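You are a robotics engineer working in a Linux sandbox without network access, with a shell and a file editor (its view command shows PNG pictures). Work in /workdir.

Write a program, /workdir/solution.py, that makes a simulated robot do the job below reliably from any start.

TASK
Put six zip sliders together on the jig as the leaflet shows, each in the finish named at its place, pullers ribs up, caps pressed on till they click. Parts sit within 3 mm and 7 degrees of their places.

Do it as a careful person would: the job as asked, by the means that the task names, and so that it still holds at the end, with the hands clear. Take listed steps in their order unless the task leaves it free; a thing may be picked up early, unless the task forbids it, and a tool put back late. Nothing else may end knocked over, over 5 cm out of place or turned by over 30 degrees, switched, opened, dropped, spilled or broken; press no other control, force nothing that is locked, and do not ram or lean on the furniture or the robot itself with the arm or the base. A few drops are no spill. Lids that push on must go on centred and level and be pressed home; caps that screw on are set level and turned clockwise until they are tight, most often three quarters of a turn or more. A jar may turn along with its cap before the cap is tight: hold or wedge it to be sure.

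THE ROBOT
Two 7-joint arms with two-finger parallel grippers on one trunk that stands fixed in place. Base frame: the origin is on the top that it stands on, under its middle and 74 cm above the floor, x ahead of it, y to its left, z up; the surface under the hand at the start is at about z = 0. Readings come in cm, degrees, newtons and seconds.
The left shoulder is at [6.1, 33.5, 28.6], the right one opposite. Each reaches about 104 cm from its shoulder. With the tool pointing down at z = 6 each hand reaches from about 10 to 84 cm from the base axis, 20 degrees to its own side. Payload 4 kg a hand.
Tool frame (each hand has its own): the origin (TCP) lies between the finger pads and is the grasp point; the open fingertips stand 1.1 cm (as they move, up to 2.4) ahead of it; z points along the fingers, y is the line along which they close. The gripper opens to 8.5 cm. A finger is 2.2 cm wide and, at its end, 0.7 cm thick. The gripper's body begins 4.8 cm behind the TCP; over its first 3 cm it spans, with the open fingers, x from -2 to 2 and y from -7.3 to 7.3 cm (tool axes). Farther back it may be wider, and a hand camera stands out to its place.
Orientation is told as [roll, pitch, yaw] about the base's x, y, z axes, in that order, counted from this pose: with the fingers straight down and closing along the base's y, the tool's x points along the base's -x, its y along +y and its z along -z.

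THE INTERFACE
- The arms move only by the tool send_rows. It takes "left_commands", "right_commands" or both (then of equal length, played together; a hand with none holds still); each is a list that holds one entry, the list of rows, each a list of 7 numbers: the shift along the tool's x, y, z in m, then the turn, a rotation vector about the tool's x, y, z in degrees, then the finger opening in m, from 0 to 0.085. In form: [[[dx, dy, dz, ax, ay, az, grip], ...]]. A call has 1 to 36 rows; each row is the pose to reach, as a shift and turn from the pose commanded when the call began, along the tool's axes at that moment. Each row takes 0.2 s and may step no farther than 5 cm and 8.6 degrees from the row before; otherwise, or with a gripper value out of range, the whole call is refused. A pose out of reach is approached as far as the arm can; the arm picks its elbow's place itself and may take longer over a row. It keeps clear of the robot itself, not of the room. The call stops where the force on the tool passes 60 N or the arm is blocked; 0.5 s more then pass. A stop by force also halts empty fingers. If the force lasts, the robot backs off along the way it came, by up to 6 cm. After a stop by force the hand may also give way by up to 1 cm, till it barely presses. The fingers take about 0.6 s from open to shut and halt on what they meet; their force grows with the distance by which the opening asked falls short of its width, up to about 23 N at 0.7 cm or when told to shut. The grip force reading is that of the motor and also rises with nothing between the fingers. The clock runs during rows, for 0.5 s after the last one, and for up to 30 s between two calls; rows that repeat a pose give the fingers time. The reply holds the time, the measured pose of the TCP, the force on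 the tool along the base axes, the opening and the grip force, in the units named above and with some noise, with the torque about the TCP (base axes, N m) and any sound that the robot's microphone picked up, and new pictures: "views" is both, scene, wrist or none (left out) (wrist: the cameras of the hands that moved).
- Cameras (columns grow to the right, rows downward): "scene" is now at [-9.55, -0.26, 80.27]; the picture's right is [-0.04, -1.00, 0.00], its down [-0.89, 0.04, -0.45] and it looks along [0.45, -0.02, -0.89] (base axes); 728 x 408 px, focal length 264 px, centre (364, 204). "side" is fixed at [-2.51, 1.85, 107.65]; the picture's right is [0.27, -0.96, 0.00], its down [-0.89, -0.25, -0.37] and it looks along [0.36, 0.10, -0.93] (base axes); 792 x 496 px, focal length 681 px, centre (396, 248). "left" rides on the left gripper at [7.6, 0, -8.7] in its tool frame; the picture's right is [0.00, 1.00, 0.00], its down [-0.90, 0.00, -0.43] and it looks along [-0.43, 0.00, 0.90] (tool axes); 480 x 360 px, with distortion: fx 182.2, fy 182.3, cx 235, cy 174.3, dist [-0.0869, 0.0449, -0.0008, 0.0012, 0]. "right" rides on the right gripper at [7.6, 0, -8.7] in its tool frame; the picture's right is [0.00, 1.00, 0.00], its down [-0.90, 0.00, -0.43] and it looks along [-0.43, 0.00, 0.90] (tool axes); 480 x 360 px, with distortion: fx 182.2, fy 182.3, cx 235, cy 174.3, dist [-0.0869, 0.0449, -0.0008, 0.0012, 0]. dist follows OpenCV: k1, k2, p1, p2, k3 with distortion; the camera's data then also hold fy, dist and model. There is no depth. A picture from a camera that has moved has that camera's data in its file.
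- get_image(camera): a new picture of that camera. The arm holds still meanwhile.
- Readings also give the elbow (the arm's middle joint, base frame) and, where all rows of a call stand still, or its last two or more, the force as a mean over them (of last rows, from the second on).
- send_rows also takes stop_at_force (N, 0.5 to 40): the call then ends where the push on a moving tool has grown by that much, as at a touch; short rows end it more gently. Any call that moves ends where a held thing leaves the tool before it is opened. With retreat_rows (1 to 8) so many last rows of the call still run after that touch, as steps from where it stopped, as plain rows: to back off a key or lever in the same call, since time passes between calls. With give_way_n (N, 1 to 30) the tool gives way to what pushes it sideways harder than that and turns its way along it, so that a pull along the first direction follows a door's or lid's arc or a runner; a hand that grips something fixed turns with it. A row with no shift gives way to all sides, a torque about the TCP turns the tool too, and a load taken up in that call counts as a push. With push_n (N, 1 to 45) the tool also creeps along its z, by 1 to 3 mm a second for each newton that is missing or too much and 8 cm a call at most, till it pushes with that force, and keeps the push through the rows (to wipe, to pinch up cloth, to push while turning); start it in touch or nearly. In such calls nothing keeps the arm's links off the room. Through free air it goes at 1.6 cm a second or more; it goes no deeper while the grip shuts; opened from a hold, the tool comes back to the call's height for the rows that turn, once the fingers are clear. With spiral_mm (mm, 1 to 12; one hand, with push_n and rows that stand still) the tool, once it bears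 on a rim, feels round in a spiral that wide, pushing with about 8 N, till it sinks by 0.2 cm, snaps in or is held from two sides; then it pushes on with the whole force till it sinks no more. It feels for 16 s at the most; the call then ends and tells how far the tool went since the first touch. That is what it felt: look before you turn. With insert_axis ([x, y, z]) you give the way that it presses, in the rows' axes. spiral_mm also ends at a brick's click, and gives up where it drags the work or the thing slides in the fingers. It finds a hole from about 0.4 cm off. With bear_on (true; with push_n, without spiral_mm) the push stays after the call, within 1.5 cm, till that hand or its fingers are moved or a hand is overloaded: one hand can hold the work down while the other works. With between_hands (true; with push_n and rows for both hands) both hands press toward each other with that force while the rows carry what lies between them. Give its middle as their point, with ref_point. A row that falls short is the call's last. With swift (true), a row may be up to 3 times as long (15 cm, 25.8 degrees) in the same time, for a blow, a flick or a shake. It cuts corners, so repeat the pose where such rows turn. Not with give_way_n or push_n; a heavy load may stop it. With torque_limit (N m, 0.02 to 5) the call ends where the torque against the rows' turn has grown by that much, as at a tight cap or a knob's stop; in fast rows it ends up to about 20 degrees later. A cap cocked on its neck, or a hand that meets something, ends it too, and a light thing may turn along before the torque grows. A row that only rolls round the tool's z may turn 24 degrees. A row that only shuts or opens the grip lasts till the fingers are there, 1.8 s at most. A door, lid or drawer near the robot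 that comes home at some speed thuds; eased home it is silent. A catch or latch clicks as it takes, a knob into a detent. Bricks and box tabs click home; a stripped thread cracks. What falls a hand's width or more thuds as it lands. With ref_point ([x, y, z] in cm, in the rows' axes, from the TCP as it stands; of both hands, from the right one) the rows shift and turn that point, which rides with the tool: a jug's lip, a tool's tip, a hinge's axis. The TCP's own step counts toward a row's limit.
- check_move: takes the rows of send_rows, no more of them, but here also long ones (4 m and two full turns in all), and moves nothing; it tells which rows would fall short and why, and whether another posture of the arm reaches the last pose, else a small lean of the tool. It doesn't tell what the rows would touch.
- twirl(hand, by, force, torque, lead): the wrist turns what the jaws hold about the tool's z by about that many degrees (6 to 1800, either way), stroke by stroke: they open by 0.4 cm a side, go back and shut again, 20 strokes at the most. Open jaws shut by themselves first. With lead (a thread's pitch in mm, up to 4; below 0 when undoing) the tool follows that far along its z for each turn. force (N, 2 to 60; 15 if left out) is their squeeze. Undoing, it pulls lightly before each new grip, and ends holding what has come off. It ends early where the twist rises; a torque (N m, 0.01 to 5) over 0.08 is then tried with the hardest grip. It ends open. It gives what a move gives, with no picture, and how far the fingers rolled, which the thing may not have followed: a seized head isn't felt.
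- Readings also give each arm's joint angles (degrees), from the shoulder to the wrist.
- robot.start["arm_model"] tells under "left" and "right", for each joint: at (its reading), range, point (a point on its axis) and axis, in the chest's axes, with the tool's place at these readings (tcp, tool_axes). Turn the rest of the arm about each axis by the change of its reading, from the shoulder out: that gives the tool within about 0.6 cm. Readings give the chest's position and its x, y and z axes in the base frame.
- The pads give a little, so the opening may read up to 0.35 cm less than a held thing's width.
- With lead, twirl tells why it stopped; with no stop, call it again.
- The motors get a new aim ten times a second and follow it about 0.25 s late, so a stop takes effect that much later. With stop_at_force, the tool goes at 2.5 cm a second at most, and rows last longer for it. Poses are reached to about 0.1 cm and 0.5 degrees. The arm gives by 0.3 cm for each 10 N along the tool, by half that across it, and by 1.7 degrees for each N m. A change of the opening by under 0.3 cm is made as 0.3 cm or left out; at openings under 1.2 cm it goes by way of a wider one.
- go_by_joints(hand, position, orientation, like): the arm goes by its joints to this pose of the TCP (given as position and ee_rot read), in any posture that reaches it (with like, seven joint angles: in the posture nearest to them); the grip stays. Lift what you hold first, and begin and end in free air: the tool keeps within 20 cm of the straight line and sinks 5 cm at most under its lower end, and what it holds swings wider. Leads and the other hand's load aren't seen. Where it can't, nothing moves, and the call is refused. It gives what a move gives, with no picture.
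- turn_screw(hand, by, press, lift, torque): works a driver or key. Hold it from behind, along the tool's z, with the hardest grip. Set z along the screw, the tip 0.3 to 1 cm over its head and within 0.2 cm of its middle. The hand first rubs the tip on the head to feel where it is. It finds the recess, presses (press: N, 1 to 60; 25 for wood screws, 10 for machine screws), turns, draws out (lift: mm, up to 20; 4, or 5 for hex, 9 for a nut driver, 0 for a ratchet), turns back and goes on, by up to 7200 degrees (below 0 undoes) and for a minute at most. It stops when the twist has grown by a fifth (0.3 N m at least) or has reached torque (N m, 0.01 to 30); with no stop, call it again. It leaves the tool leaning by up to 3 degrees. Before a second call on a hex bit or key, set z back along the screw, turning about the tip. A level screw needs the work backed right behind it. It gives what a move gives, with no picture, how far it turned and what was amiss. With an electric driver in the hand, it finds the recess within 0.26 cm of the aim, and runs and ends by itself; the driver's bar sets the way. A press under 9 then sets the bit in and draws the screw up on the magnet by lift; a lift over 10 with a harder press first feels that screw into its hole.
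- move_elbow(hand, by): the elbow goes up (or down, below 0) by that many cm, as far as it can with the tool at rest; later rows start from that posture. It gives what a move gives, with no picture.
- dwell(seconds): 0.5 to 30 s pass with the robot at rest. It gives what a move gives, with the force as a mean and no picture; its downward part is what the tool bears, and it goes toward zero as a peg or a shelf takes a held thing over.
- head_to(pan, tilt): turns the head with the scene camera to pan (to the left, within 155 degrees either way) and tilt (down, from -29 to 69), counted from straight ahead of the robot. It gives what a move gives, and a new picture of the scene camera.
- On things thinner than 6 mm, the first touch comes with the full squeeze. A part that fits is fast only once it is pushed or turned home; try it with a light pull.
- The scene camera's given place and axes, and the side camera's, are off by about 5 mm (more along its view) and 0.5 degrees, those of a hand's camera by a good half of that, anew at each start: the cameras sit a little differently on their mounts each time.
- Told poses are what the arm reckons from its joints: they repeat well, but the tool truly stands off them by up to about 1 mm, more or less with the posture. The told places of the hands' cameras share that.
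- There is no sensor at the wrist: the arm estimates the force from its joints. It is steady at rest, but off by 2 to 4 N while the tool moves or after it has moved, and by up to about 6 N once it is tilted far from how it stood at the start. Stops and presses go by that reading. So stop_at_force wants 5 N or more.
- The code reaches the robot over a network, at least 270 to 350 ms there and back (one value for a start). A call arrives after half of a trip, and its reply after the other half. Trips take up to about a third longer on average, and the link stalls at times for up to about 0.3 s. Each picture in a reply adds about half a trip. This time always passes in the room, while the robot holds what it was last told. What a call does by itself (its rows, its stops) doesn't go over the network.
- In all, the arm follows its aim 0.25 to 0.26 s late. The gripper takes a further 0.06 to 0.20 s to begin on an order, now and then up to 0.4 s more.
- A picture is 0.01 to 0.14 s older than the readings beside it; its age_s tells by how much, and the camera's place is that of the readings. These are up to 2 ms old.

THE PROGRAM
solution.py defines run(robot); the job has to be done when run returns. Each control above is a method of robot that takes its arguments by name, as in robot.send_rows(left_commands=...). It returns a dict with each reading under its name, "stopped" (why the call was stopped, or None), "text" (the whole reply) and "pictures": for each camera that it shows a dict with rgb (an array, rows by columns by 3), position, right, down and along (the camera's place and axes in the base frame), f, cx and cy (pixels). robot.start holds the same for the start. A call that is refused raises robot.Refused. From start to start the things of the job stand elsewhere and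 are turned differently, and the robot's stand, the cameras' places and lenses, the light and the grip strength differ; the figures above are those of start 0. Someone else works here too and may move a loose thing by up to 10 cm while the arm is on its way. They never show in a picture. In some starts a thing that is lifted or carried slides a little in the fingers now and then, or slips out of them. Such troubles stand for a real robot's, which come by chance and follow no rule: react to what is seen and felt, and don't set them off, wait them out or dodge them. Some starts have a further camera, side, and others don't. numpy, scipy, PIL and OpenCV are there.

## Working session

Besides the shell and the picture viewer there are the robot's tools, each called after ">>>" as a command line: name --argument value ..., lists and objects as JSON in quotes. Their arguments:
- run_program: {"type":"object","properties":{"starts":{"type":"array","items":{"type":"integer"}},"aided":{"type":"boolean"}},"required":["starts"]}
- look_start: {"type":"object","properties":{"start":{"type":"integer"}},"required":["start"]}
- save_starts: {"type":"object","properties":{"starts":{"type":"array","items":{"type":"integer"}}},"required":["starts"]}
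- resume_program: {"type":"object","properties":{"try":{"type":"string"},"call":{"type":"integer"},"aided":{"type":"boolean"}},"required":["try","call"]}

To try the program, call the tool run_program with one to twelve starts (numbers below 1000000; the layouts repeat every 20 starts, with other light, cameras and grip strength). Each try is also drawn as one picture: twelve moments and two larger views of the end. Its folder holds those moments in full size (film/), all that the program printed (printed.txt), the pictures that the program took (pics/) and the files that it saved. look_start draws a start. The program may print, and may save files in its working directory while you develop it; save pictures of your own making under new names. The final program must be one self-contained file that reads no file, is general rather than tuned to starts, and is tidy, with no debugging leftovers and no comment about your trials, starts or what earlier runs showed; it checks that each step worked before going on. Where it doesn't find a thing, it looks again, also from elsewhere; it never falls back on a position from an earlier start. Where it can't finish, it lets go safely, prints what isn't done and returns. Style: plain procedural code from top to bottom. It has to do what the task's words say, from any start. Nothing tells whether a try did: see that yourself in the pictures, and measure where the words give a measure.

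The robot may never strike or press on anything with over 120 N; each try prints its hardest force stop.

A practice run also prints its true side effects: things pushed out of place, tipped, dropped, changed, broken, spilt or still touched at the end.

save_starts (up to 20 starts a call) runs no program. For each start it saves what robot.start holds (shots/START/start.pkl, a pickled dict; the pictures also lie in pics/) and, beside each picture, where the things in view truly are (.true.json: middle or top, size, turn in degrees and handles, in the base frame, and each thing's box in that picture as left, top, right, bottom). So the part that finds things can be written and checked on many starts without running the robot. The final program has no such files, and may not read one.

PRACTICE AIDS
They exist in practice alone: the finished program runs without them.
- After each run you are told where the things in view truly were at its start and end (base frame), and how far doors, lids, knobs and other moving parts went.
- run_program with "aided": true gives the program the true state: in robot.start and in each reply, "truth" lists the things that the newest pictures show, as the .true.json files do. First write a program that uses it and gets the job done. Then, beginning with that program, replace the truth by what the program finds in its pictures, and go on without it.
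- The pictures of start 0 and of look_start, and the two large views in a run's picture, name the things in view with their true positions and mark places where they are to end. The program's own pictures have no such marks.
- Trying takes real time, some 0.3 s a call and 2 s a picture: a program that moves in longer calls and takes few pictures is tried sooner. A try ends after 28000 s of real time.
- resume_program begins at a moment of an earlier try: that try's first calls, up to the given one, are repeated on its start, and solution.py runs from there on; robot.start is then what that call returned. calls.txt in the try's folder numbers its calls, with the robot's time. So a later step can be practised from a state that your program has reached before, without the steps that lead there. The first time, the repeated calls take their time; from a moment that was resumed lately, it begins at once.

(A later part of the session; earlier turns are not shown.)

```bash
cd /workdir; for r in runs/039*; do echo "#### $r"; sed -n '/^pullers/,$p' $r/dev.txt | grep -vE "^  check|Not done|None$|^lost|elbow|out of reach" | cut -c1-150 | head -60; done
```

```text
#### runs/039_start0
pullers 6
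  shut c55 [44.89, 16.64, 4.19] F [-1.3, 1.8, -0.3] w 1.68 
== STACK silver on gold [44.43, 11.21, 1.91] [-0.36, 0.04, -3.16]
  examine p38 [44.4, 11.2] silver puller [44.06, 11.45, 2.14] y-7 t0 flat s11.9 tr2.8 [0.77, 0.72, 0.74] [0.0, 0.6, 'ribs', 4.7] 
  DRAG left 2.5 [0.1 2.5 0. ]
  pressed -0.01 c67 [44.06, 11.44, 4.65] F [-2.6, 3.1, 9.6] w 0.0 
  dragged -0.49 c68 [44.14, 13.92, 4.17] F [0.3, 1.6, -0.3] w 0.0 
  again p41 [44.2, 13.9] silver puller [44.13, 12.37, 2.02] y-7 t11 LEAN s10.0 tr2.4 [0.82, 0.52, 0.72] [0.0, 0.7, 'ribs', 1.4] 
  examine p47 [47.0, 11.2] silver puller [44.06, 12.39, 2.24] y173 t20 LEAN s5.5 tr1.3 [0.57, 0.63, 0.65] [0.0, 0.6, 'ribs', 3.9] 
  examine p47 [46.3, 13.0] gold puller [44.43, 11.2, 1.9] y-3 t0 flat s4.3 tr1.0 [0.59, 0.6, 0.5] [1.1, -0.2, 'ribs', 4.1] 
  DRAG left 106.6 [-0.2 -3.9 -0. ]
  shut c82 [44.92, -9.43, 4.33] F [-1.9, 1.2, 0.2] w 1.68 
== STACK black on silver [44.52, -4.05, 1.88] [0.27, 0.55, 23.79]
  examine p54 [44.5, -4.1] black puller [44.77, -3.49, 2.11] y30 t0 flat s8.3 tr2.2 [0.59, 0.61, 0.59] [-0.0, -0.9, 'ribs', 2.1] 
  DRAG right 4.2 [ 0.2 -4.2 -0. ]
  pressed 0.06 c95 [44.86, -3.46, 4.69] F [-1.2, -1.4, 11.4] w 0.0 
  dragged 0.04 c96 [45.17, -7.44, 4.67] F [-1.7, 2.3, 11.3] w 0.0 
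  again p57 [45.0, -7.7] black puller [44.9, -7.79, 1.99] y30 t0 flat s5.9 tr1.6 [0.49, 0.47, 0.52] [-0.0, -0.8, 'ribs', 1.4] 
PLAN t336 c100 2 black puller [44.9, -7.79, 1.99] y30 t0 right w6.0 o7.6 cost 12.9 lean 15 stop [44.65, -6.76, 1.98] y0 t0
  shut c104 [44.95, -7.82, 3.68] F [-0.9, 0.6, -0.1] w 5.96 
  put down c107 [44.7, -6.78, 3.71] F [-0.8, 1.3, 2.8] w 5.96 
  again p61 [44.7, -6.7] black puller [44.62, -6.79, 1.95] y-2 t0 flat s6.1 tr1.7 [0.58, 0.48, 0.54] [-0.0, -0.6, 'ribs', 2.6] 
  shut c117 [44.69, -6.84, 4.65] F [1.1, -3.1, 9.2] w 1.72 
  !! call 119 right [44.29, 1.0, 5.64] aim [44.3, 6.2, 5.6] stopped in row 7 (right hand): the held thing left the tool; the comma []
  examine p68 [42.7, -7.2] silver puller [44.68, -7.3, 1.89] y-4 t0 flat s12.3 tr2.9 [0.74, 0.72, 0.8] [0.0, 0.4, 'ribs', 4.5] 
  examine p68 [43.5, -3.8] black puller [44.47, -2.69, 1.9] y1 t0 flat s7.6 tr2.0 [0.63, 0.52, 0.53] [-0.0, -0.6, 'ribs', 0.5] 
  shut c132 [44.52, -2.62, 3.28] F [-1.8, 0.2, 0.1] w 5.92 
== STACK black on silver [44.68, -7.3, 1.89] [-0.39, 0.69, 9.02]
  examine p78 [44.7, -7.3] black puller [44.46, -6.95, 2.14] y7 t0 flat s7.7 tr2.2 [0.6, 0.58, 0.61] [-0.0, -0.9, 'ribs', 0.5] 
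  DRAG right 2.8 [0.2 2.7 0. ]
  pressed 0.01 c149 [44.56, -6.94, 4.67] F [-0.8, -1.1, 11.6] w 0.0 
  dragged -0.25 c150 [44.74, -4.3, 4.41] F [0.8, -1.3, 5.7] w 0.0 
  again p81 [44.6, -4.2] black puller [44.5, -5.49, 1.96] y3 t0 flat s7.0 tr1.9 [0.58, 0.49, 0.55] [0.0, -0.6, 'ribs', 0.6] 
  again p81 [44.7, -7.3] silver puller [44.63, -6.9, 1.92] y-3 t0 flat s7.9 tr1.9 [0.72, 0.6, 0.7] [0.0, 0.4, 'ribs', 2.5] 
  DRAG right 1.5 [0.1 1.5 0. ]
  pressed 0.13 c156 [44.55, -5.41, 4.61] F [-2.8, -1.5, 14.3] w 0.0 
  dragged -0.27 c157 [44.63, -3.83, 4.21] F [-0.2, 1.9, 6.2] w 0.0 
  again p84 [44.6, -4.0] black puller [44.51, -5.45, 1.97] y3 t0 flat s7.3 tr2.0 [0.56, 0.55, 0.55] [0.0, -0.6, 'ribs', 0.5] 
  again p84 [44.6, -6.9] silver puller [44.63, -6.91, 1.93] y-4 t0 flat s8.5 tr2.0 [0.74, 0.63, 0.72] [0.0, 0.4, 'ribs', 2.2] 
PLAN t566 c161 2 black puller None [44.51, -5.45, 1.97] y3 t0 right w6.0 o7.6 cost 19.4 lean 15 stop [44.57, 16.64, 1.98] y0 t0
  shut c165 [44.52, -5.14, 4.0] F [-0.2, 0.5, 0.1] w 5.96 
  put down c168 [44.61, 16.99, 4.0] F [2.2, 0.9, 1.4] w 5.96 
  again p88 [44.6, 16.7] black puller [44.6, 16.62, 1.91] y1 t0 flat s6.9 tr1.9 [0.57, 0.58, 0.52] [-0.0, -0.7, 'ribs', 0.7] 
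END t 612.4 calls 174 pictures 89 cpu 218 MB 429
#### runs/039_start1
pullers 6
  shut c54 [39.67, -4.16, 4.13] F [-0.4, 0.6, 0.6] w 1.68 
== STACK gold on silver [39.5, -9.06, 1.89] [-0.33, 0.32, 1.34]
  examine p38 [39.5, -9.1] gold puller [39.15, -8.63, 2.13] y5 t0 flat s8.2 tr1.9 [0.75, 0.6, 0.56] [1.5, -0.2, 'ribs', 2.7] 
  DRAG right 2.2 [-0.1  2.2  0. ]
  pressed -0.00 c67 [39.15, -8.69, 4.65] F [-2.3, -1.1, 12.7] w 0.0 
  dragged -0.32 c68 [39.08, -6.45, 4.33] F [-0.1, -0.1, 3.1] w 0.0 
  again p41 [39.0, -6.4] gold puller [39.16, -7.88, 1.94] y4 t0 flat s8.7 tr2.1 [0.61, 0.59, 0.59] [1.3, -0.0, 'ribs', 4.6] 
  examine p47 [42.1, -9.1] gold puller [39.22, -8.07, 2.7] y5 t51 LEAN s3.7 tr0.9 [0.4, 0.62, 0.46] [1.3, -0.0, 'ribs', 3.3] 
  examine p47 [36.9, -9.1] silver puller [39.06, -9.11, 1.9] y-1 t0 flat s6.6 tr1.6 [0.64, 0.41, 0.51] [0.0, 0.3, 'ribs', 2.7] 
  DRAG right 1.6 [0.  1.6 0. ]
  pressed 0.13 c82 [39.21, -7.82, 4.6] F [-1.7, -1.1, 15.2] w 0.0 
  dragged -0.28 c83 [39.23, -6.21, 4.19] F [-0.4, -0.6, 6.5] w 0.0 
  again p50 [39.2, -6.3] gold puller [39.15, -7.74, 1.91] y4 t0 flat s9.3 tr2.2 [0.66, 0.61, 0.63] [1.3, -0.0, 'ribs', 5.2] 
  again p50 [39.1, -9.1] silver puller [39.04, -9.09, 1.89] y-0 t0 flat s5.9 tr1.4 [0.65, 0.49, 0.65] [-0.0, 0.3, 'ribs', 3.2] 
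PLAN t292 c87 2 gold puller [39.15, -7.74, 1.91] y4 t0 left w6.0 o7.6 cost 22.9 lean 28 stop [39.7, -4.01, 1.98] y0 t0
  again p54 [39.1, -7.7] gold puller [39.22, -7.75, 1.93] y4 t0 flat s8.5 tr2.0 [0.62, 0.55, 0.65] [1.5, -0.1, 'ribs', 4.1] 
PLAN t322 c93 2 gold puller [39.22, -7.75, 1.93] y4 t0 right w6.0 o7.6 cost 31.9 lean 68 stop [39.7, -4.01, 2.15] y0 t12
  shut c100 [39.36, -8.91, 3.44] F [-1.5, -0.3, 2.1] w 5.96 
  put down c103 [39.73, -4.88, 3.96] F [-2.0, 0.2, 2.3] w 5.96 
  again p58 [39.7, -4.0] gold puller [39.63, -4.12, 1.92] y-0 t0 flat s8.0 tr1.9 [0.62, 0.62, 0.59] [1.4, -0.3, 'ribs', 3.9] 
  by joints right [25.7, 21.9, 59.8, 107.1, -21.1, 63.3, 22.1]
  shut c115 [39.39, 1.19, 4.44] F [-0.5, -0.1, 1.7] w 1.68 
== STACK black on gold [39.49, 6.17, 1.92] [0.75, 0.77, -0.71]
  examine p65 [39.5, 6.2] black puller [40.23, 6.98, 2.16] y-4 t0 flat s9.3 tr2.2 [0.62, 0.52, 0.63] [-0.0, -0.9, 'ribs', 2.8] 
  DRAG left 1.8 [ 0.1  1.7 -0. ]
  pressed 0.00 c128 [40.27, 6.94, 4.68] F [-2.3, -0.2, 11.3] w 0.0 
  dragged -0.22 c129 [40.44, 8.46, 4.46] F [-1.3, -2.9, 8.1] w 0.0 
  again p68 [40.3, 8.7] black puller [40.35, 7.75, 2.02] y-3 t13 LEAN s8.4 tr2.2 [0.73, 0.46, 0.6] [-0.0, -0.8, 'ribs', 2.2] 
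  again p68 [39.5, 6.2] gold puller [39.5, 6.56, 1.91] y-3 t0 flat s4.9 tr1.2 [0.64, 0.49, 0.54] [1.4, -0.5, 'ribs', 3.7] 
  DRAG left 1.4 [0.1 1.3 0. ]
  pressed 0.01 c135 [40.32, 7.82, 4.55] F [-2.7, 3.2, 12.4] w 0.0 
  dragged -0.15 c136 [40.53, 8.92, 4.39] F [-0.3, -0.9, 7.1] w 0.0 
  again p71 [40.4, 9.1] black puller [40.34, 7.85, 2.0] y-3 t13 LEAN s8.7 tr2.3 [0.74, 0.5, 0.58] [-0.0, -0.8, 'ribs', 1.9] 
  again p71 [39.5, 6.6] gold puller [39.46, 6.55, 1.9] y-3 t0 flat s5.2 tr1.2 [0.6, 0.59, 0.56] [1.5, -0.4, 'ribs', 4.5] 
PLAN t478 c140 2 black puller [40.34, 7.85, 2.0] y-3 t13 left w6.0 o7.6 cost 18.9 lean 13 stop [39.68, 1.19, 1.98] y0 t0
  shut c144 [40.85, 8.24, 4.04] F [-2.1, 1.3, 11.0] w 3.64 
  again p75 [40.3, 7.9] gold puller [40.66, 4.92, 1.91] y5 t0 flat s8.5 tr2.0 [0.61, 0.61, 0.65] [1.6, -0.4, 'ribs', 1.2] 
PLAN t522 c150 2 gold puller [40.66, 4.92, 1.91] y5 t0 left w6.0 o7.6 cost 13.2 lean 15 stop [39.68, 1.19, 1.98] y0 t0
  shut c154 [40.66, 4.77, 3.58] F [0.8, 2.6, 1.0] w 5.96 
  put down c157 [39.65, 1.05, 3.65] F [1.4, 1.8, 1.5] w 5.96 
  again p79 [39.7, 1.2] gold puller [39.67, 1.21, 1.93] y0 t0 flat s7.6 tr1.8 [0.6, 0.52, 0.67] [1.5, -0.2, 'ribs', 4.2] 
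  shut c168 [39.49, -9.04, 4.4] F [0.3, -1.4, 3.4] w 1.68 
== STACK silver on black [39.54, -14.54, 1.91] [-0.19, -0.18, 2.63]
  examine p92 [39.5, -14.5] silver puller [39.68, -14.68, 2.16] y1 t0 flat s10.8 tr2.5 [0.64, 0.65, 0.63] [0.0, 0.4, 'ribs', 4.0] 
  examine p123 [45.0, 7.4] black puller [42.31, 6.8, 1.74] y5 t18 LEAN s7.8 tr2.2 [0.64, 0.66, 0.65] [0.0, -1.1, 'ribs', 2.2] 
  DRAG right 2.8 [0.1 2.8 0. ]
  pressed -0.03 c228 [39.76, -14.66, 4.65] F [-2.5, -2.2, 11.5] w 0.0 
  dragged -0.01 c229 [39.89, -12.03, 4.67] F [-1.4, -5.0, 13.5] w 0.0 
  again p126 [39.8, -11.9] silver puller [39.6, -11.93, 2.14] y1 t1 LEAN s10.0 tr2.4 [0.77, 0.62, 0.77] [-0.1, 0.4, 'ribs', 2.7] 
  examine p135 [41.8, -16.4] black puller [46.01, -14.79, 0.15] y90 t8 LEAN s3.0 tr0.8 [0.51, 0.49, 0.37] [-0.0, -0.6, 'ribs', 0.5] 
  seat p202 puller [0.19, 0.07, 0.01] [-1.5, 2.7, -3.6] s0.1 [0.26, 0.26, 0.24] 
PLAN t1339 c348 2 silver puller [39.6, -11.93, 2.14] y1 t1 right w1.7 o3.3 cost 11.5 lean 15 stop [39.73, -11.81, 2.31] y0 t12
  shut c354 [39.48, -12.01, 4.26] F [0.3, -0.9, 3.4] w 1.73 
  put down c357 [39.12, -11.76, 4.54] F [-1.4, -1.0, 6.7] w 1.73 
  again p224 [39.7, -11.8] silver puller [39.64, -11.71, 2.03] y1 t0 flat s11.0 tr2.6 [0.69, 0.57, 0.71] [-0.1, 0.4, 'ribs', 2.1] 
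END t 1381.6 calls 362 pictures 225 cpu 550 MB 491
#### runs/039_start10
pullers 6
  shut c55 [44.34, -8.87, 4.11] F [0.3, 0.5, -0.9] w 1.68 
== STACK black on gold [44.48, -3.85, 1.91] [-0.5, 0.02, -8.79]
  examine p38 [44.5, -3.9] black puller [44.02, -3.79, 2.15] y-13 t0 flat s8.5 tr2.1 [0.6, 0.59, 0.55] [-0.0, -0.8, 'ribs', 2.9] 
  DRAG left 3.1 [-0.2 -3.1  0. ]
  pressed -0.01 c67 [44.03, -3.82, 4.66] F [-2.9, 4.2, 7.0] w 0.0 
  dragged -0.47 c68 [43.85, -6.88, 4.2] F [0.4, 0.6, 0.8] w 0.0 
  again p41 [43.8, -6.9] black puller [44.04, -5.22, 1.95] y-10 t0 flat s9.4 tr2.5 [0.57, 0.7, 0.66] [-0.0, -0.9, 'ribs', 1.8] 
  again p41 [44.5, -3.9] gold puller [44.44, -3.85, 1.89] y-3 t0 flat s6.0 tr1.4 [0.47, 0.65, 0.61] [1.4, -0.2, 'ribs', 5.7] 
  DRAG left 1.6 [-0.1 -1.5  0. ]
  pressed 0.13 c74 [44.06, -5.31, 4.6] F [-2.5, 1.8, 8.4] w 0.0 
  dragged -0.21 c75 [44.03, -6.92, 4.26] F [0.3, -1.8, 2.6] w 0.0 
  again p44 [44.0, -6.7] black puller [44.04, -5.25, 1.96] y-10 t0 flat s9.2 tr2.5 [0.59, 0.68, 0.67] [-0.0, -0.9, 'ribs', 1.6] 
  again p44 [44.4, -3.8] gold puller [44.46, -3.85, 1.9] y-3 t0 flat s6.5 tr1.5 [0.5, 0.69, 0.63] [1.3, -0.2, 'ribs', 4.8] 
PLAN t236 c79 2 black puller [44.04, -5.25, 1.96] y-10 t0 left w6.0 o7.6 cost 16.7 lean 35 stop [44.55, -8.93, 1.98] y-0 t0
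  shut c83 [44.14, -4.83, 3.74] F [1.1, 0.2, -1.9] w 5.96 
  put down c86 [44.58, -8.55, 3.67] F [0.2, 0.6, -0.2] w 5.96 
  again p48 [44.6, -9.0] black puller [44.57, -8.94, 1.9] y-1 t0 flat s9.1 tr2.5 [0.65, 0.69, 0.62] [-0.0, -0.8, 'ribs', 3.7] 
  shut c96 [44.38, 1.57, 4.28] F [-0.1, 0.1, -0.5] w 1.68 
== STACK silver on gold [44.46, -3.85, 1.9] [0.73, 0.43, -6.65]
  examine p55 [44.5, -3.9] silver puller [45.18, -3.43, 2.17] y-10 t0 flat s12.3 tr2.9 [0.78, 0.72, 0.78] [-0.0, 0.4, 'ribs', 3.5] 
  DRAG left 2.4 [ 0.1  2.3 -0. ]
  pressed -0.00 c108 [45.24, -3.49, 4.69] F [-2.4, 2.9, 6.6] w 0.0 
  dragged -0.22 c109 [45.42, -1.29, 4.47] F [-0.7, -0.5, 4.9] w 0.0 
  again p58 [45.3, -1.1] silver puller [45.41, -2.13, 2.04] y-7 t8 LEAN s9.9 tr2.4 [0.77, 0.54, 0.64] [-0.0, 0.5, 'ribs', 1.2] 
  again p58 [44.5, -3.9] gold puller [44.44, -3.68, 2.04] y-4 t20 LEAN s6.0 tr1.4 [0.53, 0.57, 0.47] [1.4, -0.3, 'ribs', 3.0] 
PLAN t337 c113 2 silver puller [45.41, -2.13, 2.04] y-7 t8 left w6.0 o7.6 cost 39.8 lean 7 stop [44.59, 1.47, 1.98] y-0 t0
  shut c117 [45.47, -1.94, 3.33] F [-0.2, 0.9, -1.9] w 5.92 
  put down c120 [44.64, 1.54, 3.25] F [1.7, 0.1, 0.0] w 5.92 
  again p62 [44.6, 1.5] silver puller [44.62, 1.55, 1.89] y0 t0 flat s13.4 tr3.2 [0.81, 0.79, 0.76] [-0.0, 0.3, 'ribs', 2.2] 
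  shut c130 [44.32, -19.16, 4.25] F [-0.3, 0.1, -3.1] w 1.68 
  put down c134 [44.41, -19.2, 4.23] F [-1.7, 1.2, 2.7] w 1.68 
  again p66 [44.6, -19.2] silver puller [44.55, -19.18, 1.9] y2 t0 flat s12.8 tr3.1 [0.75, 0.75, 0.78] [-0.0, 0.4, 'ribs', 2.9] 
  shut c144 [44.39, -8.93, 4.12] F [-0.6, -0.3, 0.3] w 1.72 
== STACK black on gold [44.42, -14.14, 1.9] [-0.79, 0.04, -16.53]
  examine p73 [44.4, -14.1] black puller [43.56, -14.05, 2.13] y-18 t0 flat s8.3 tr2.2 [0.58, 0.61, 0.59] [-0.0, -0.8, 'ribs', 2.7] 
  DRAG left 3.2 [0.1 3.2 0. ]
  pressed 0.02 c156 [43.62, -14.16, 4.67] F [-1.9, 3.6, 7.7] w 0.0 
  dragged -0.06 c157 [43.68, -11.23, 4.59] F [1.0, -0.4, 3.7] w 0.0 
  again p76 [43.6, -10.9] black puller [43.64, -11.45, 1.98] y-13 t9 LEAN s7.6 tr2.1 [0.65, 0.55, 0.56] [-0.0, -0.6, 'ribs', 4.3] 
  again p76 [44.4, -14.1] gold puller [44.44, -13.07, 1.91] y-2 t0 flat s5.4 tr1.3 [0.62, 0.51, 0.52] [1.4, -0.3, 'ribs', 3.5] 
  DRAG left 1.5 [0.  1.4 0. ]
  pressed 0.07 c163 [43.84, -11.45, 4.57] F [-0.2, 3.8, 12.9] w 0.0 
  dragged -0.31 c164 [43.76, -10.16, 4.19] F [0.1, -2.0, 2.4] w 0.0 
  again p79 [43.7, -10.0] black puller [43.54, -11.76, 1.96] y-6 t10 LEAN s7.7 tr2.1 [0.66, 0.59, 0.55] [-0.0, -0.7, 'ribs', 1.8] 
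  again p79 [44.4, -13.1] gold puller [44.39, -13.36, 1.91] y1 t0 flat s5.9 tr1.4 [0.62, 0.57, 0.59] [1.5, -0.3, 'ribs', 3.2] 
PLAN t517 c168 2 black puller [43.54, -11.76, 1.96] y-6 t10 left w6.0 o7.6 cost 19.1 lean 14 stop [44.55, -8.93, 1.98] y-0 t0
  shut c172 [43.06, -11.29, 4.4] F [-4.5, 1.4, 7.6] w 0.0 
  again p83 [43.5, -11.8] black puller [46.48, -12.47, 1.86] y-6 t2 LEAN s6.7 tr1.9 [0.57, 0.55, 0.6] [-0.0, -1.0, 'ribs', 2.3] 
PLAN t558 c178 2 black puller [46.48, -12.47, 1.86] y-6 t2 left w1.7 o3.3 cost 15.9 lean 15 stop [44.55, -8.93, 1.98] y-0 t0
  shut c182 [48.22, -12.56, 4.12] F [-0.3, 2.2, 1.8] w 1.72 
  put down c185 [46.3, -8.99, 4.3] F [-3.1, 2.1, 2.9] w 1.72 
  again p87 [44.6, -9.0] black puller [44.5, -8.98, 1.87] y-1 t0 flat s9.6 tr2.5 [0.63, 0.66, 0.64] [-0.0, -0.8, 'ribs', 3.1] 
END t 598.4 calls 191 pictures 88 cpu 149 MB 362
#### runs/039_start2
pullers 6
  shut c54 [44.37, -3.88, 4.18] F [0.6, 1.0, -1.2] w 1.72 
== STACK black on gold [44.51, 1.14, 1.92] [0.26, 0.38, -6.27]
  examine p38 [44.5, 1.1] black puller [44.84, 1.45, 2.17] y-8 t0 flat s5.0 tr1.3 [0.43, 0.44, 0.48] [0.0, -0.8, 'ribs', 2.9] 
  DRAG left 2.5 [0.1 2.4 0. ]
  pressed -0.01 c66 [44.91, 1.38, 4.68] F [-1.7, 0.4, 7.0] w 0.0 
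  dragged -0.35 c67 [45.05, 3.83, 4.34] F [0.6, -0.3, 0.8] w 0.0 
  again p41 [45.0, 3.9] black puller [45.09, 2.37, 1.91] y-5 t11 LEAN s7.3 tr2.0 [0.69, 0.55, 0.47] [0.0, -0.6, 'ribs', 3.8] 
  again p41 [44.5, 1.1] gold puller [44.47, 1.13, 1.78] y-3 t3 LEAN s4.1 tr1.0 [0.64, 0.57, 0.56] [1.5, -0.4, 'ribs', 4.9] 
  DRAG left 13.2 [0.1 1.3 0. ]
  pressed 0.18 c73 [45.16, 2.29, 4.61] F [-3.6, 3.7, 8.4] w 0.0 
  dragged 0.06 c74 [45.38, 3.3, 4.49] F [-0.3, -1.9, 7.8] w 0.0 
  examine p50 [46.6, 5.3] black puller [45.24, 2.65, 1.96] y-4 t0 flat s7.5 tr2.1 [0.61, 0.56, 0.59] [0.0, -0.8, 'ribs', 3.4] 
  again p50 [44.5, 1.1] gold puller [44.46, 1.11, 1.85] y-3 t14 LEAN s7.3 tr1.7 [0.64, 0.67, 0.57] [1.6, -0.2, 'ribs', 5.2] 
GONE
  shut c88 [44.69, 6.62, 4.12] F [0.4, 0.2, -1.2] w 1.72 
== STACK silver on black [45.24, 2.65, 1.96] [0.18, -0.48, 4.53]
  examine p57 [45.2, 2.6] silver puller [45.42, 2.11, 2.35] y1 t0 flat s9.5 tr2.3 [0.59, 0.68, 0.7] [0.0, 0.6, 'ribs', 2.0] 
PLAN t332 c98 2 gold puller [44.46, 1.11, 1.85] y-3 t14 left w6.0 o7.6 cost 45.7 lean 31 stop [44.68, -3.86, 1.98] y0 t0
  shut c102 [43.85, 0.91, 4.45] F [-5.9, 0.7, 10.5] w 2.67 
  again p61 [44.5, 1.1] gold puller [46.27, 0.65, 1.75] y-9 t3 LEAN s5.1 tr1.2 [0.61, 0.56, 0.51] [1.6, -0.3, 'ribs', 2.9] 
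PLAN t366 c108 2 gold puller [46.27, 0.65, 1.75] y-9 t3 left w3.8 o5.3 cost 55.8 lean 35 stop [44.68, -3.86, 2.34] y-8 t12
  shut c112 [46.44, 0.29, 3.59] F [-9.7, -2.9, 5.4] w 1.68 
  !! call 115 left [45.83, -4.07, 4.48] aim [45.8, -4.1, 4.0] stopped in row 3 (left hand): the force on the tool changed by as much []
  put down c115 [45.83, -4.07, 4.48] F [-0.1, -0.6, -0.6] w 1.68 
  again p65 [44.8, -3.9] gold puller [44.62, -2.31, 1.92] y-63 t0 flat s4.5 tr1.1 [0.55, 0.49, 0.51] [1.4, -0.1, 'ribs', 3.3] 
  shut c125 [44.66, -9.16, 4.1] F [-1.6, -1.1, -1.4] w 1.68 
== STACK gold on silver [44.5, -14.13, 1.9] [0.2, 0.15, -2.7]
  examine p72 [44.5, -14.1] gold puller [44.8, -13.94, 2.13] y-1 t0 flat s8.4 tr2.0 [0.67, 0.54, 0.62] [1.6, -0.2, 'ribs', 2.8] 
  DRAG right 2.6 [-0.1  2.5  0. ]
  pressed 0.02 c138 [44.82, -13.92, 4.67] F [-3.6, -0.4, 11.8] w 0.0 
  dragged -0.20 c139 [44.89, -11.49, 4.45] F [0.2, -2.2, 5.3] w 0.0 
  again p75 [44.7, -11.4] gold puller [44.89, -12.5, 1.96] y2 t0 flat s10.3 tr2.4 [0.64, 0.67, 0.71] [1.4, 0.0, 'ribs', 4.2] 
  again p75 [44.5, -14.1] silver puller [44.58, -13.94, 2.21] y-1 t39 LEAN s3.6 tr0.8 [0.71, 0.36, 0.39] [0.1, 0.3, 'ribs', 4.6] 
PLAN t476 c143 2 gold puller [44.89, -12.5, 1.96] y2 t0 right w2.5 o4.1 cost 49.8 lean 17 stop [44.69, -9.06, 2.54] y2 t17
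  shut c147 [42.48, -11.78, 4.33] F [-1.7, -1.6, 7.1] w 0.33 
  again p79 [44.9, -12.5] gold puller [45.92, -12.52, 1.94] y-3 t0 flat s7.8 tr1.9 [0.62, 0.67, 0.63] [1.2, 0.0, 'ribs', 5.3] 
PLAN t519 c153 2 gold puller [45.92, -12.52, 1.94] y-3 t0 right w6.0 o7.6 cost 45.3 lean 15 stop [44.69, -9.06, 1.98] y0 t0
  shut c157 [46.06, -12.2, 3.96] F [-1.1, 0.3, 1.8] w 5.97 
  put down c160 [44.66, -8.75, 4.02] F [-1.3, -0.8, 0.5] w 5.97 
  again p83 [44.7, -9.1] gold puller [44.61, -9.06, 1.9] y1 t0 flat s7.4 tr1.8 [0.56, 0.6, 0.6] [1.4, -0.1, 'ribs', 4.6] 
  shut c173 [44.63, -2.32, 3.84] F [0.5, -0.5, -2.0] w 0.0 
  again p87 [44.6, -2.3] gold puller [45.11, -1.72, 1.03] y-82 t0 flat s5.8 tr1.4 [0.48, 0.58, 0.62] [1.4, -0.2, 'ribs', 3.2] 
END t 585.3 calls 179 pictures 88 cpu 157 MB 421
#### runs/039_start5
pullers 6
  shut c55 [39.87, 16.15, 4.1] F [-0.6, 0.6, 2.4] w 1.73 
== STACK gold on silver [39.53, 21.65, 1.9] [-0.05, 0.08, 8.81]
  examine p41 [39.5, 21.6] gold puller [39.47, 21.76, 2.15] y12 t0 flat s8.8 tr2.1 [0.66, 0.58, 0.55] [1.3, -0.1, 'ribs', 3.0] 
  DRAG left 3.1 [ 0.1 -3.1  0. ]
  pressed -0.01 c70 [39.49, 21.7, 4.66] F [-4.0, 1.4, 10.9] w 0.0 
  dragged -0.45 c71 [39.59, 18.68, 4.22] F [-0.8, 2.3, 0.6] w 0.0 
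  again p44 [39.6, 18.7] gold puller [39.69, 20.28, 2.02] y6 t15 LEAN s8.8 tr2.1 [0.74, 0.69, 0.6] [1.7, -0.4, 'ribs', 1.9] 
  examine p53 [39.5, 21.6] silver puller [39.57, 21.56, 2.29] y3 t36 LEAN s4.0 tr0.9 [0.52, 0.33, 0.4] [0.1, 0.3, 'ribs', 2.3] 
  examine p53 [42.1, 21.6] silver puller [39.57, 21.56, 2.29] y3 t36 LEAN s4.0 tr0.9 [0.52, 0.33, 0.4] [0.1, 0.3, 'ribs', 2.3] 
  examine p53 [41.4, 23.5] silver puller [39.57, 21.56, 2.29] y3 t36 LEAN s4.0 tr0.9 [0.52, 0.33, 0.4] [0.1, 0.3, 'ribs', 2.3] 
  examine p53 [39.5, 24.2] silver puller [39.54, 21.45, 1.9] y2 t0 flat s6.8 tr1.6 [0.75, 0.65, 0.74] [0.1, 0.0, 'ribs', 2.9] 
  DRAG left 1.6 [ 0.1 -1.5  0. ]
  pressed 0.08 c86 [39.65, 20.2, 4.62] F [-3.7, 0.1, 13.8] w 0.0 
  dragged -0.28 c87 [39.89, 18.59, 4.26] F [0.3, -0.7, 4.8] w 0.0 
  again p56 [39.8, 18.8] gold puller [39.65, 20.19, 2.0] y5 t15 LEAN s8.4 tr2.0 [0.65, 0.68, 0.63] [1.6, -0.4, 'ribs', 1.6] 
  again p56 [39.5, 21.4] silver puller [39.59, 21.56, 2.4] y3 t39 LEAN s3.6 tr0.9 [0.47, 0.64, 0.43] [0.1, 0.3, 'ribs', 2.3] 
PLAN t310 c91 2 gold puller [39.65, 20.19, 2.0] y5 t15 left w6.0 o7.6 cost 41.2 lean 1 stop [39.69, 16.35, 1.98] y0 t0
  shut c95 [39.74, 19.41, 3.85] F [0.1, -0.2, -0.5] w 5.95 
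  put down c98 [39.63, 16.07, 3.94] F [-1.7, 1.5, 2.1] w 5.95 
  again p60 [39.6, 16.4] gold puller [39.61, 16.48, 1.94] y-1 t0 flat s6.4 tr1.5 [0.59, 0.49, 0.56] [1.3, -0.1, 'ribs', 3.8] 
  shut c108 [39.96, 5.86, 4.18] F [-1.2, 0.2, 2.6] w 1.66 
== STACK gold on black [39.53, 11.2, 1.9] [-0.01, -0.58, -1.58]
  examine p67 [39.5, 11.2] gold puller [39.49, 10.65, 2.19] y-1 t0 flat s8.1 tr1.9 [0.66, 0.62, 0.66] [1.6, -0.1, 'ribs', 3.4] 
  DRAG left 2.1 [ 0.  -2.1 -0. ]
  pressed -0.03 c120 [39.49, 10.6, 4.68] F [-3.3, 0.1, 11.1] w 0.0 
  dragged -0.04 c121 [39.56, 8.81, 4.67] F [-1.1, 6.4, 12.6] w 0.0 
  again p70 [39.5, 8.6] gold puller [39.4, 8.65, 2.01] y-0 t0 flat s7.5 tr1.8 [0.55, 0.55, 0.57] [1.6, -0.2, 'ribs', 4.1] 
  examine p76 [42.1, 11.2] gold puller [39.35, 8.68, 2.22] y179 t0 flat s4.7 tr1.1 [0.57, 0.47, 0.52] [1.6, -0.3, 'ribs', 6.0] 
  examine p76 [41.4, 13.0] gold puller [39.41, 16.33, 2.05] y179 t15 LEAN s4.0 tr1.0 [0.37, 0.39, 0.53] [1.1, 0.1, 'ribs', 4.0] 
  examine p76 [37.7, 13.0] gold puller [39.41, 16.33, 2.05] y180 t16 LEAN s4.0 tr1.0 [0.36, 0.4, 0.53] [1.1, 0.1, 'ribs', 4.1] 
  examine p76 [36.9, 11.2] gold puller [39.35, 8.68, 2.22] y179 t0 flat s4.7 tr1.1 [0.57, 0.47, 0.52] [1.6, -0.3, 'ribs', 6.0] 
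  examine p76 [37.7, 9.4] gold puller [39.35, 8.69, 2.22] y179 t0 flat s4.7 tr1.1 [0.57, 0.47, 0.52] [1.6, -0.3, 'ribs', 6.0] 
  examine p125 [41.6, 20.6] silver puller [39.49, 21.46, 1.93] y2 t0 flat s8.4 tr2.0 [0.79, 0.7, 0.71] [0.1, 0.5, 'ribs', 2.9] 
  examine p134 [44.9, -24.2] black puller [42.05, -24.71, 0.61] y180 t77 LEAN s2.2 tr0.6 [0.7, 0.3, 0.73] [0.1, -0.7, 'ribs', 0.9] 
  examine p137 [42.1, -24.7] black puller [41.93, -24.74, 0.58] y180 t78 LEAN s3.0 tr0.8 [0.72, 0.31, 0.75] [0.1, -0.8, 'ribs', 0.7] 
PLAN t754 c206 2 gold puller [39.4, 8.65, 2.01] y-0 t0 left w1.7 o3.3 cost 10.9 lean 15 stop [39.71, 8.55, 2.31] y0 t12
  shut c210 [39.83, 8.65, 4.12] F [-1.3, -1.0, 1.7] w 1.73 
  put down c213 [39.68, 8.6, 4.51] F [-1.3, -0.2, 0.9] w 1.73 
  again p144 [39.7, 8.6] gold puller [39.63, 8.58, 1.96] y-0 t0 flat s8.2 tr1.9 [0.49, 0.66, 0.61] [1.6, -0.2, 'ribs', 3.0] 
  shut c222 [40.0, 0.89, 4.21] F [-0.5, -0.4, 0.8] w 1.73 
== STACK silver on gold [39.63, 8.58, 1.96] [0.24, 0.19, -3.92]
  examine p151 [39.6, 8.6] silver puller [39.83, 8.85, 2.32] y-4 t0 flat s12.9 tr2.9 [0.69, 0.72, 0.74] [0.1, 0.4, 'ribs', 4.5] 
  by joints left [-59.6, 24.9, -56.7, 104.6, 23.2, 62.9, -25.5]
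  seat p200 puller [0.07, -0.04, 0.0] [-0.4, 1.4, -0.5] s-1.0 [0.27, 0.17, 0.17] 
  seat p200 puller [0.07, -0.04, 0.0] [-0.4, 1.4, -0.5] s-1.0 [0.27, 0.17, 0.17] 
  seat p206 puller [0.14, -0.05, 0.0] [0.2, 2.2, -1.9] s-0.2 [0.26, 0.19, 0.25] 
  seat p206 puller [0.14, -0.05, 0.0] [0.2, 2.2, -1.9] s-0.2 [0.26, 0.19, 0.25] 
  DRAG left 2.5 [0.  2.4 0. ]
  pressed 0.09 c333 [39.86, 8.82, 4.93] F [-3.2, 0.8, 11.8] w 0.0 
  dragged -0.28 c334 [39.96, 11.22, 4.56] F [0.6, -0.6, 3.5] w 0.0 
  again p236 [39.8, 11.3] silver puller [39.97, 10.51, 2.1] y-0 t16 LEAN s9.4 tr2.2 [0.83, 0.46, 0.53] [0.1, 0.6, 'ribs', 2.4] 
  examine p242 [39.6, 8.6] gold puller [39.63, 9.4, 2.17] y-177 t21 LEAN s4.2 tr1.0 [0.42, 0.56, 0.59] [1.1, -0.0, 'ribs', 1.7] 
  examine p242 [42.2, 8.6] gold puller [39.6, 9.4, 2.16] y2 t21 LEAN s4.9 tr1.2 [0.56, 0.61, 0.61] [1.0, -0.0, 'ribs', 2.1] 
  examine p242 [41.5, 10.4] gold puller [39.91, 8.99, 3.05] y1 t36 LEAN s4.1 tr0.9 [0.39, 0.48, 0.25] [1.2, -0.3, 'ribs', 2.6] 
  examine p242 [39.6, 11.2] gold puller [39.91, 8.99, 3.04] y1 t36 LEAN s4.1 tr0.9 [0.39, 0.48, 0.25] [1.2, -0.3, 'ribs', 2.6] 
  examine p242 [37.8, 10.4] gold puller [39.71, 9.0, 3.08] y-178 t35 LEAN s3.7 tr0.7 [0.37, 0.45, 0.21] [1.1, -0.3, 'ribs', 2.2] 
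  examine p242 [37.0, 8.6] gold puller [39.91, 8.99, 3.04] y1 t36 LEAN s4.1 tr0.9 [0.39, 0.48, 0.25] [1.2, -0.3, 'ribs', 2.5] 
  examine p242 [37.8, 6.7] gold puller [39.91, 8.99, 3.04] y1 t36 LEAN s4.2 tr0.9 [0.4, 0.48, 0.25] [1.2, -0.3, 'ribs', 2.6] 
  examine p242 [39.6, 6.0] gold puller [39.66, 8.6, 1.92] y-1 t0 flat s4.4 tr0.8 [0.59, 0.53, 0.47] [0.8, -1.0, 'ribs', 2.4] 
#### runs/039_start8
pullers 6
  shut c54 [39.9, -9.14, 4.19] F [0.0, -1.3, 1.2] w 1.66 
== STACK silver on black [39.47, 1.19, 1.9] [0.41, 0.07, -10.63]
  examine p38 [42.1, 1.2] silver puller [39.82, 1.35, 2.11] y-10 t0 flat s11.8 tr2.7 [0.67, 0.58, 0.77] [-0.0, 0.4, 'ribs', 3.6] 
  DRAG left 6.5 [ 0.1 -3.3 -0. ]
  pressed -0.03 c66 [39.84, 1.3, 4.6] F [-1.9, 1.6, 10.1] w 0.0 
  dragged -0.02 c67 [39.97, -1.91, 4.61] F [-0.6, 1.3, 6.8] w 0.0 
  again p41 [39.9, -1.9] silver puller [39.89, -1.77, 2.02] y-11 t0 flat s11.4 tr2.6 [0.58, 0.65, 0.78] [-0.0, 0.4, 'ribs', 3.2] 
  again p41 [39.5, 1.2] silver puller [39.8, -1.71, 2.24] y168 t0 flat s5.5 tr1.3 [0.43, 0.4, 0.57] [-0.0, 0.4, 'ribs', 5.4] 
  shut c77 [38.39, -0.47, 4.62] F [-1.5, 0.7, 1.8] w 0.0 
  again p45 [39.8, -1.7] silver puller [39.13, -2.38, 2.23] y-11 t0 flat s11.0 tr2.6 [0.74, 0.66, 0.68] [0.1, 0.4, 'ribs', 2.2] 
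  shut c178 [39.31, 6.09, 4.39] F [-0.3, -0.6, 2.9] w 1.66 
== STACK gold on silver [39.13, -2.38, 2.23] [-0.32, 0.9, -20.12]
  examine p129 [39.1, -2.4] gold puller [39.18, -1.02, 2.18] y-24 t20 LEAN s9.2 tr2.2 [0.73, 0.75, 0.62] [1.5, -0.2, 'ribs', 5.3] 
  examine p129 [41.7, -2.4] gold puller [39.51, -4.27, 2.5] y0 t0 flat s3.1 tr0.7 [0.21, 0.41, 0.45] [1.5, -0.4, 'ribs', 2.0] 
  examine p129 [37.3, -0.5] silver puller [39.01, -2.48, 2.7] y-11 t41 LEAN s4.2 tr1.0 [0.4, 0.56, 0.49] [-0.0, 0.3, 'ribs', 2.8] 
  examine p129 [37.3, -4.2] gold puller [39.35, -4.21, 2.02] y-180 t18 LEAN s3.4 tr0.8 [0.53, 0.48, 0.55] [1.5, -0.3, 'ribs', 5.6] 
  examine p129 [39.1, -5.0] gold puller [39.51, -4.27, 2.5] y0 t0 flat s3.1 tr0.7 [0.21, 0.41, 0.45] [1.5, -0.4, 'ribs', 2.0] 
  examine p129 [41.0, -4.2] gold puller [39.51, -4.27, 2.5] y0 t0 flat s3.1 tr0.7 [0.21, 0.41, 0.45] [1.5, -0.4, 'ribs', 2.0] 
  seat p184 puller [0.16, -0.01, 0.0] [0.5, 2.1, -1.2] s0.1 [0.33, 0.22, 0.21] 
  seat p184 puller [0.03, 0.31, 0.16] [-0.7, -4.2, 1.2] s0.1 [0.29, 0.17, 0.25] 
  seat p184 puller [0.16, -0.01, 0.0] [0.5, 2.1, -1.2] s0.1 [0.33, 0.22, 0.21] 
  examine p187 [19.8, -15.5] silver puller [19.58, -13.42, 1.9] y-90 t28 LEAN s3.3 tr0.6 [0.42, 0.51, 0.59] [-0.3, -0.2, 'ribs', 5.2] 
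  seat p208 puller [-0.16, 0.0, -0.0] [0.5, -3.2, -0.5] s1.1 [0.17, 0.21, 0.27] 
  seat p211 puller [0.04, 0.01, 0.0] [1.0, -4.2, -0.2] s0.2 [0.23, 0.27, 0.24] 
PLAN t1156 c290 2 gold puller [39.42, -4.11, 1.79] y-1 t2 left w6.0 o7.6 cost 37.2 lean 14 stop [39.7, -6.64, 1.98] y0 t0
  shut c295 [39.41, -4.25, 3.12] F [-0.4, 0.9, 2.0] w 5.95 
  put down c298 [39.72, -6.71, 3.34] F [0.1, 1.0, 1.4] w 5.95 
  again p218 [39.7, -6.6] gold puller [39.67, -6.65, 1.92] y-0 t0 flat s7.9 tr1.9 [0.67, 0.54, 0.65] [1.5, -0.2, 'ribs', 3.4] 
END t 1199.9 calls 304 pictures 219 cpu 547 MB 472
```

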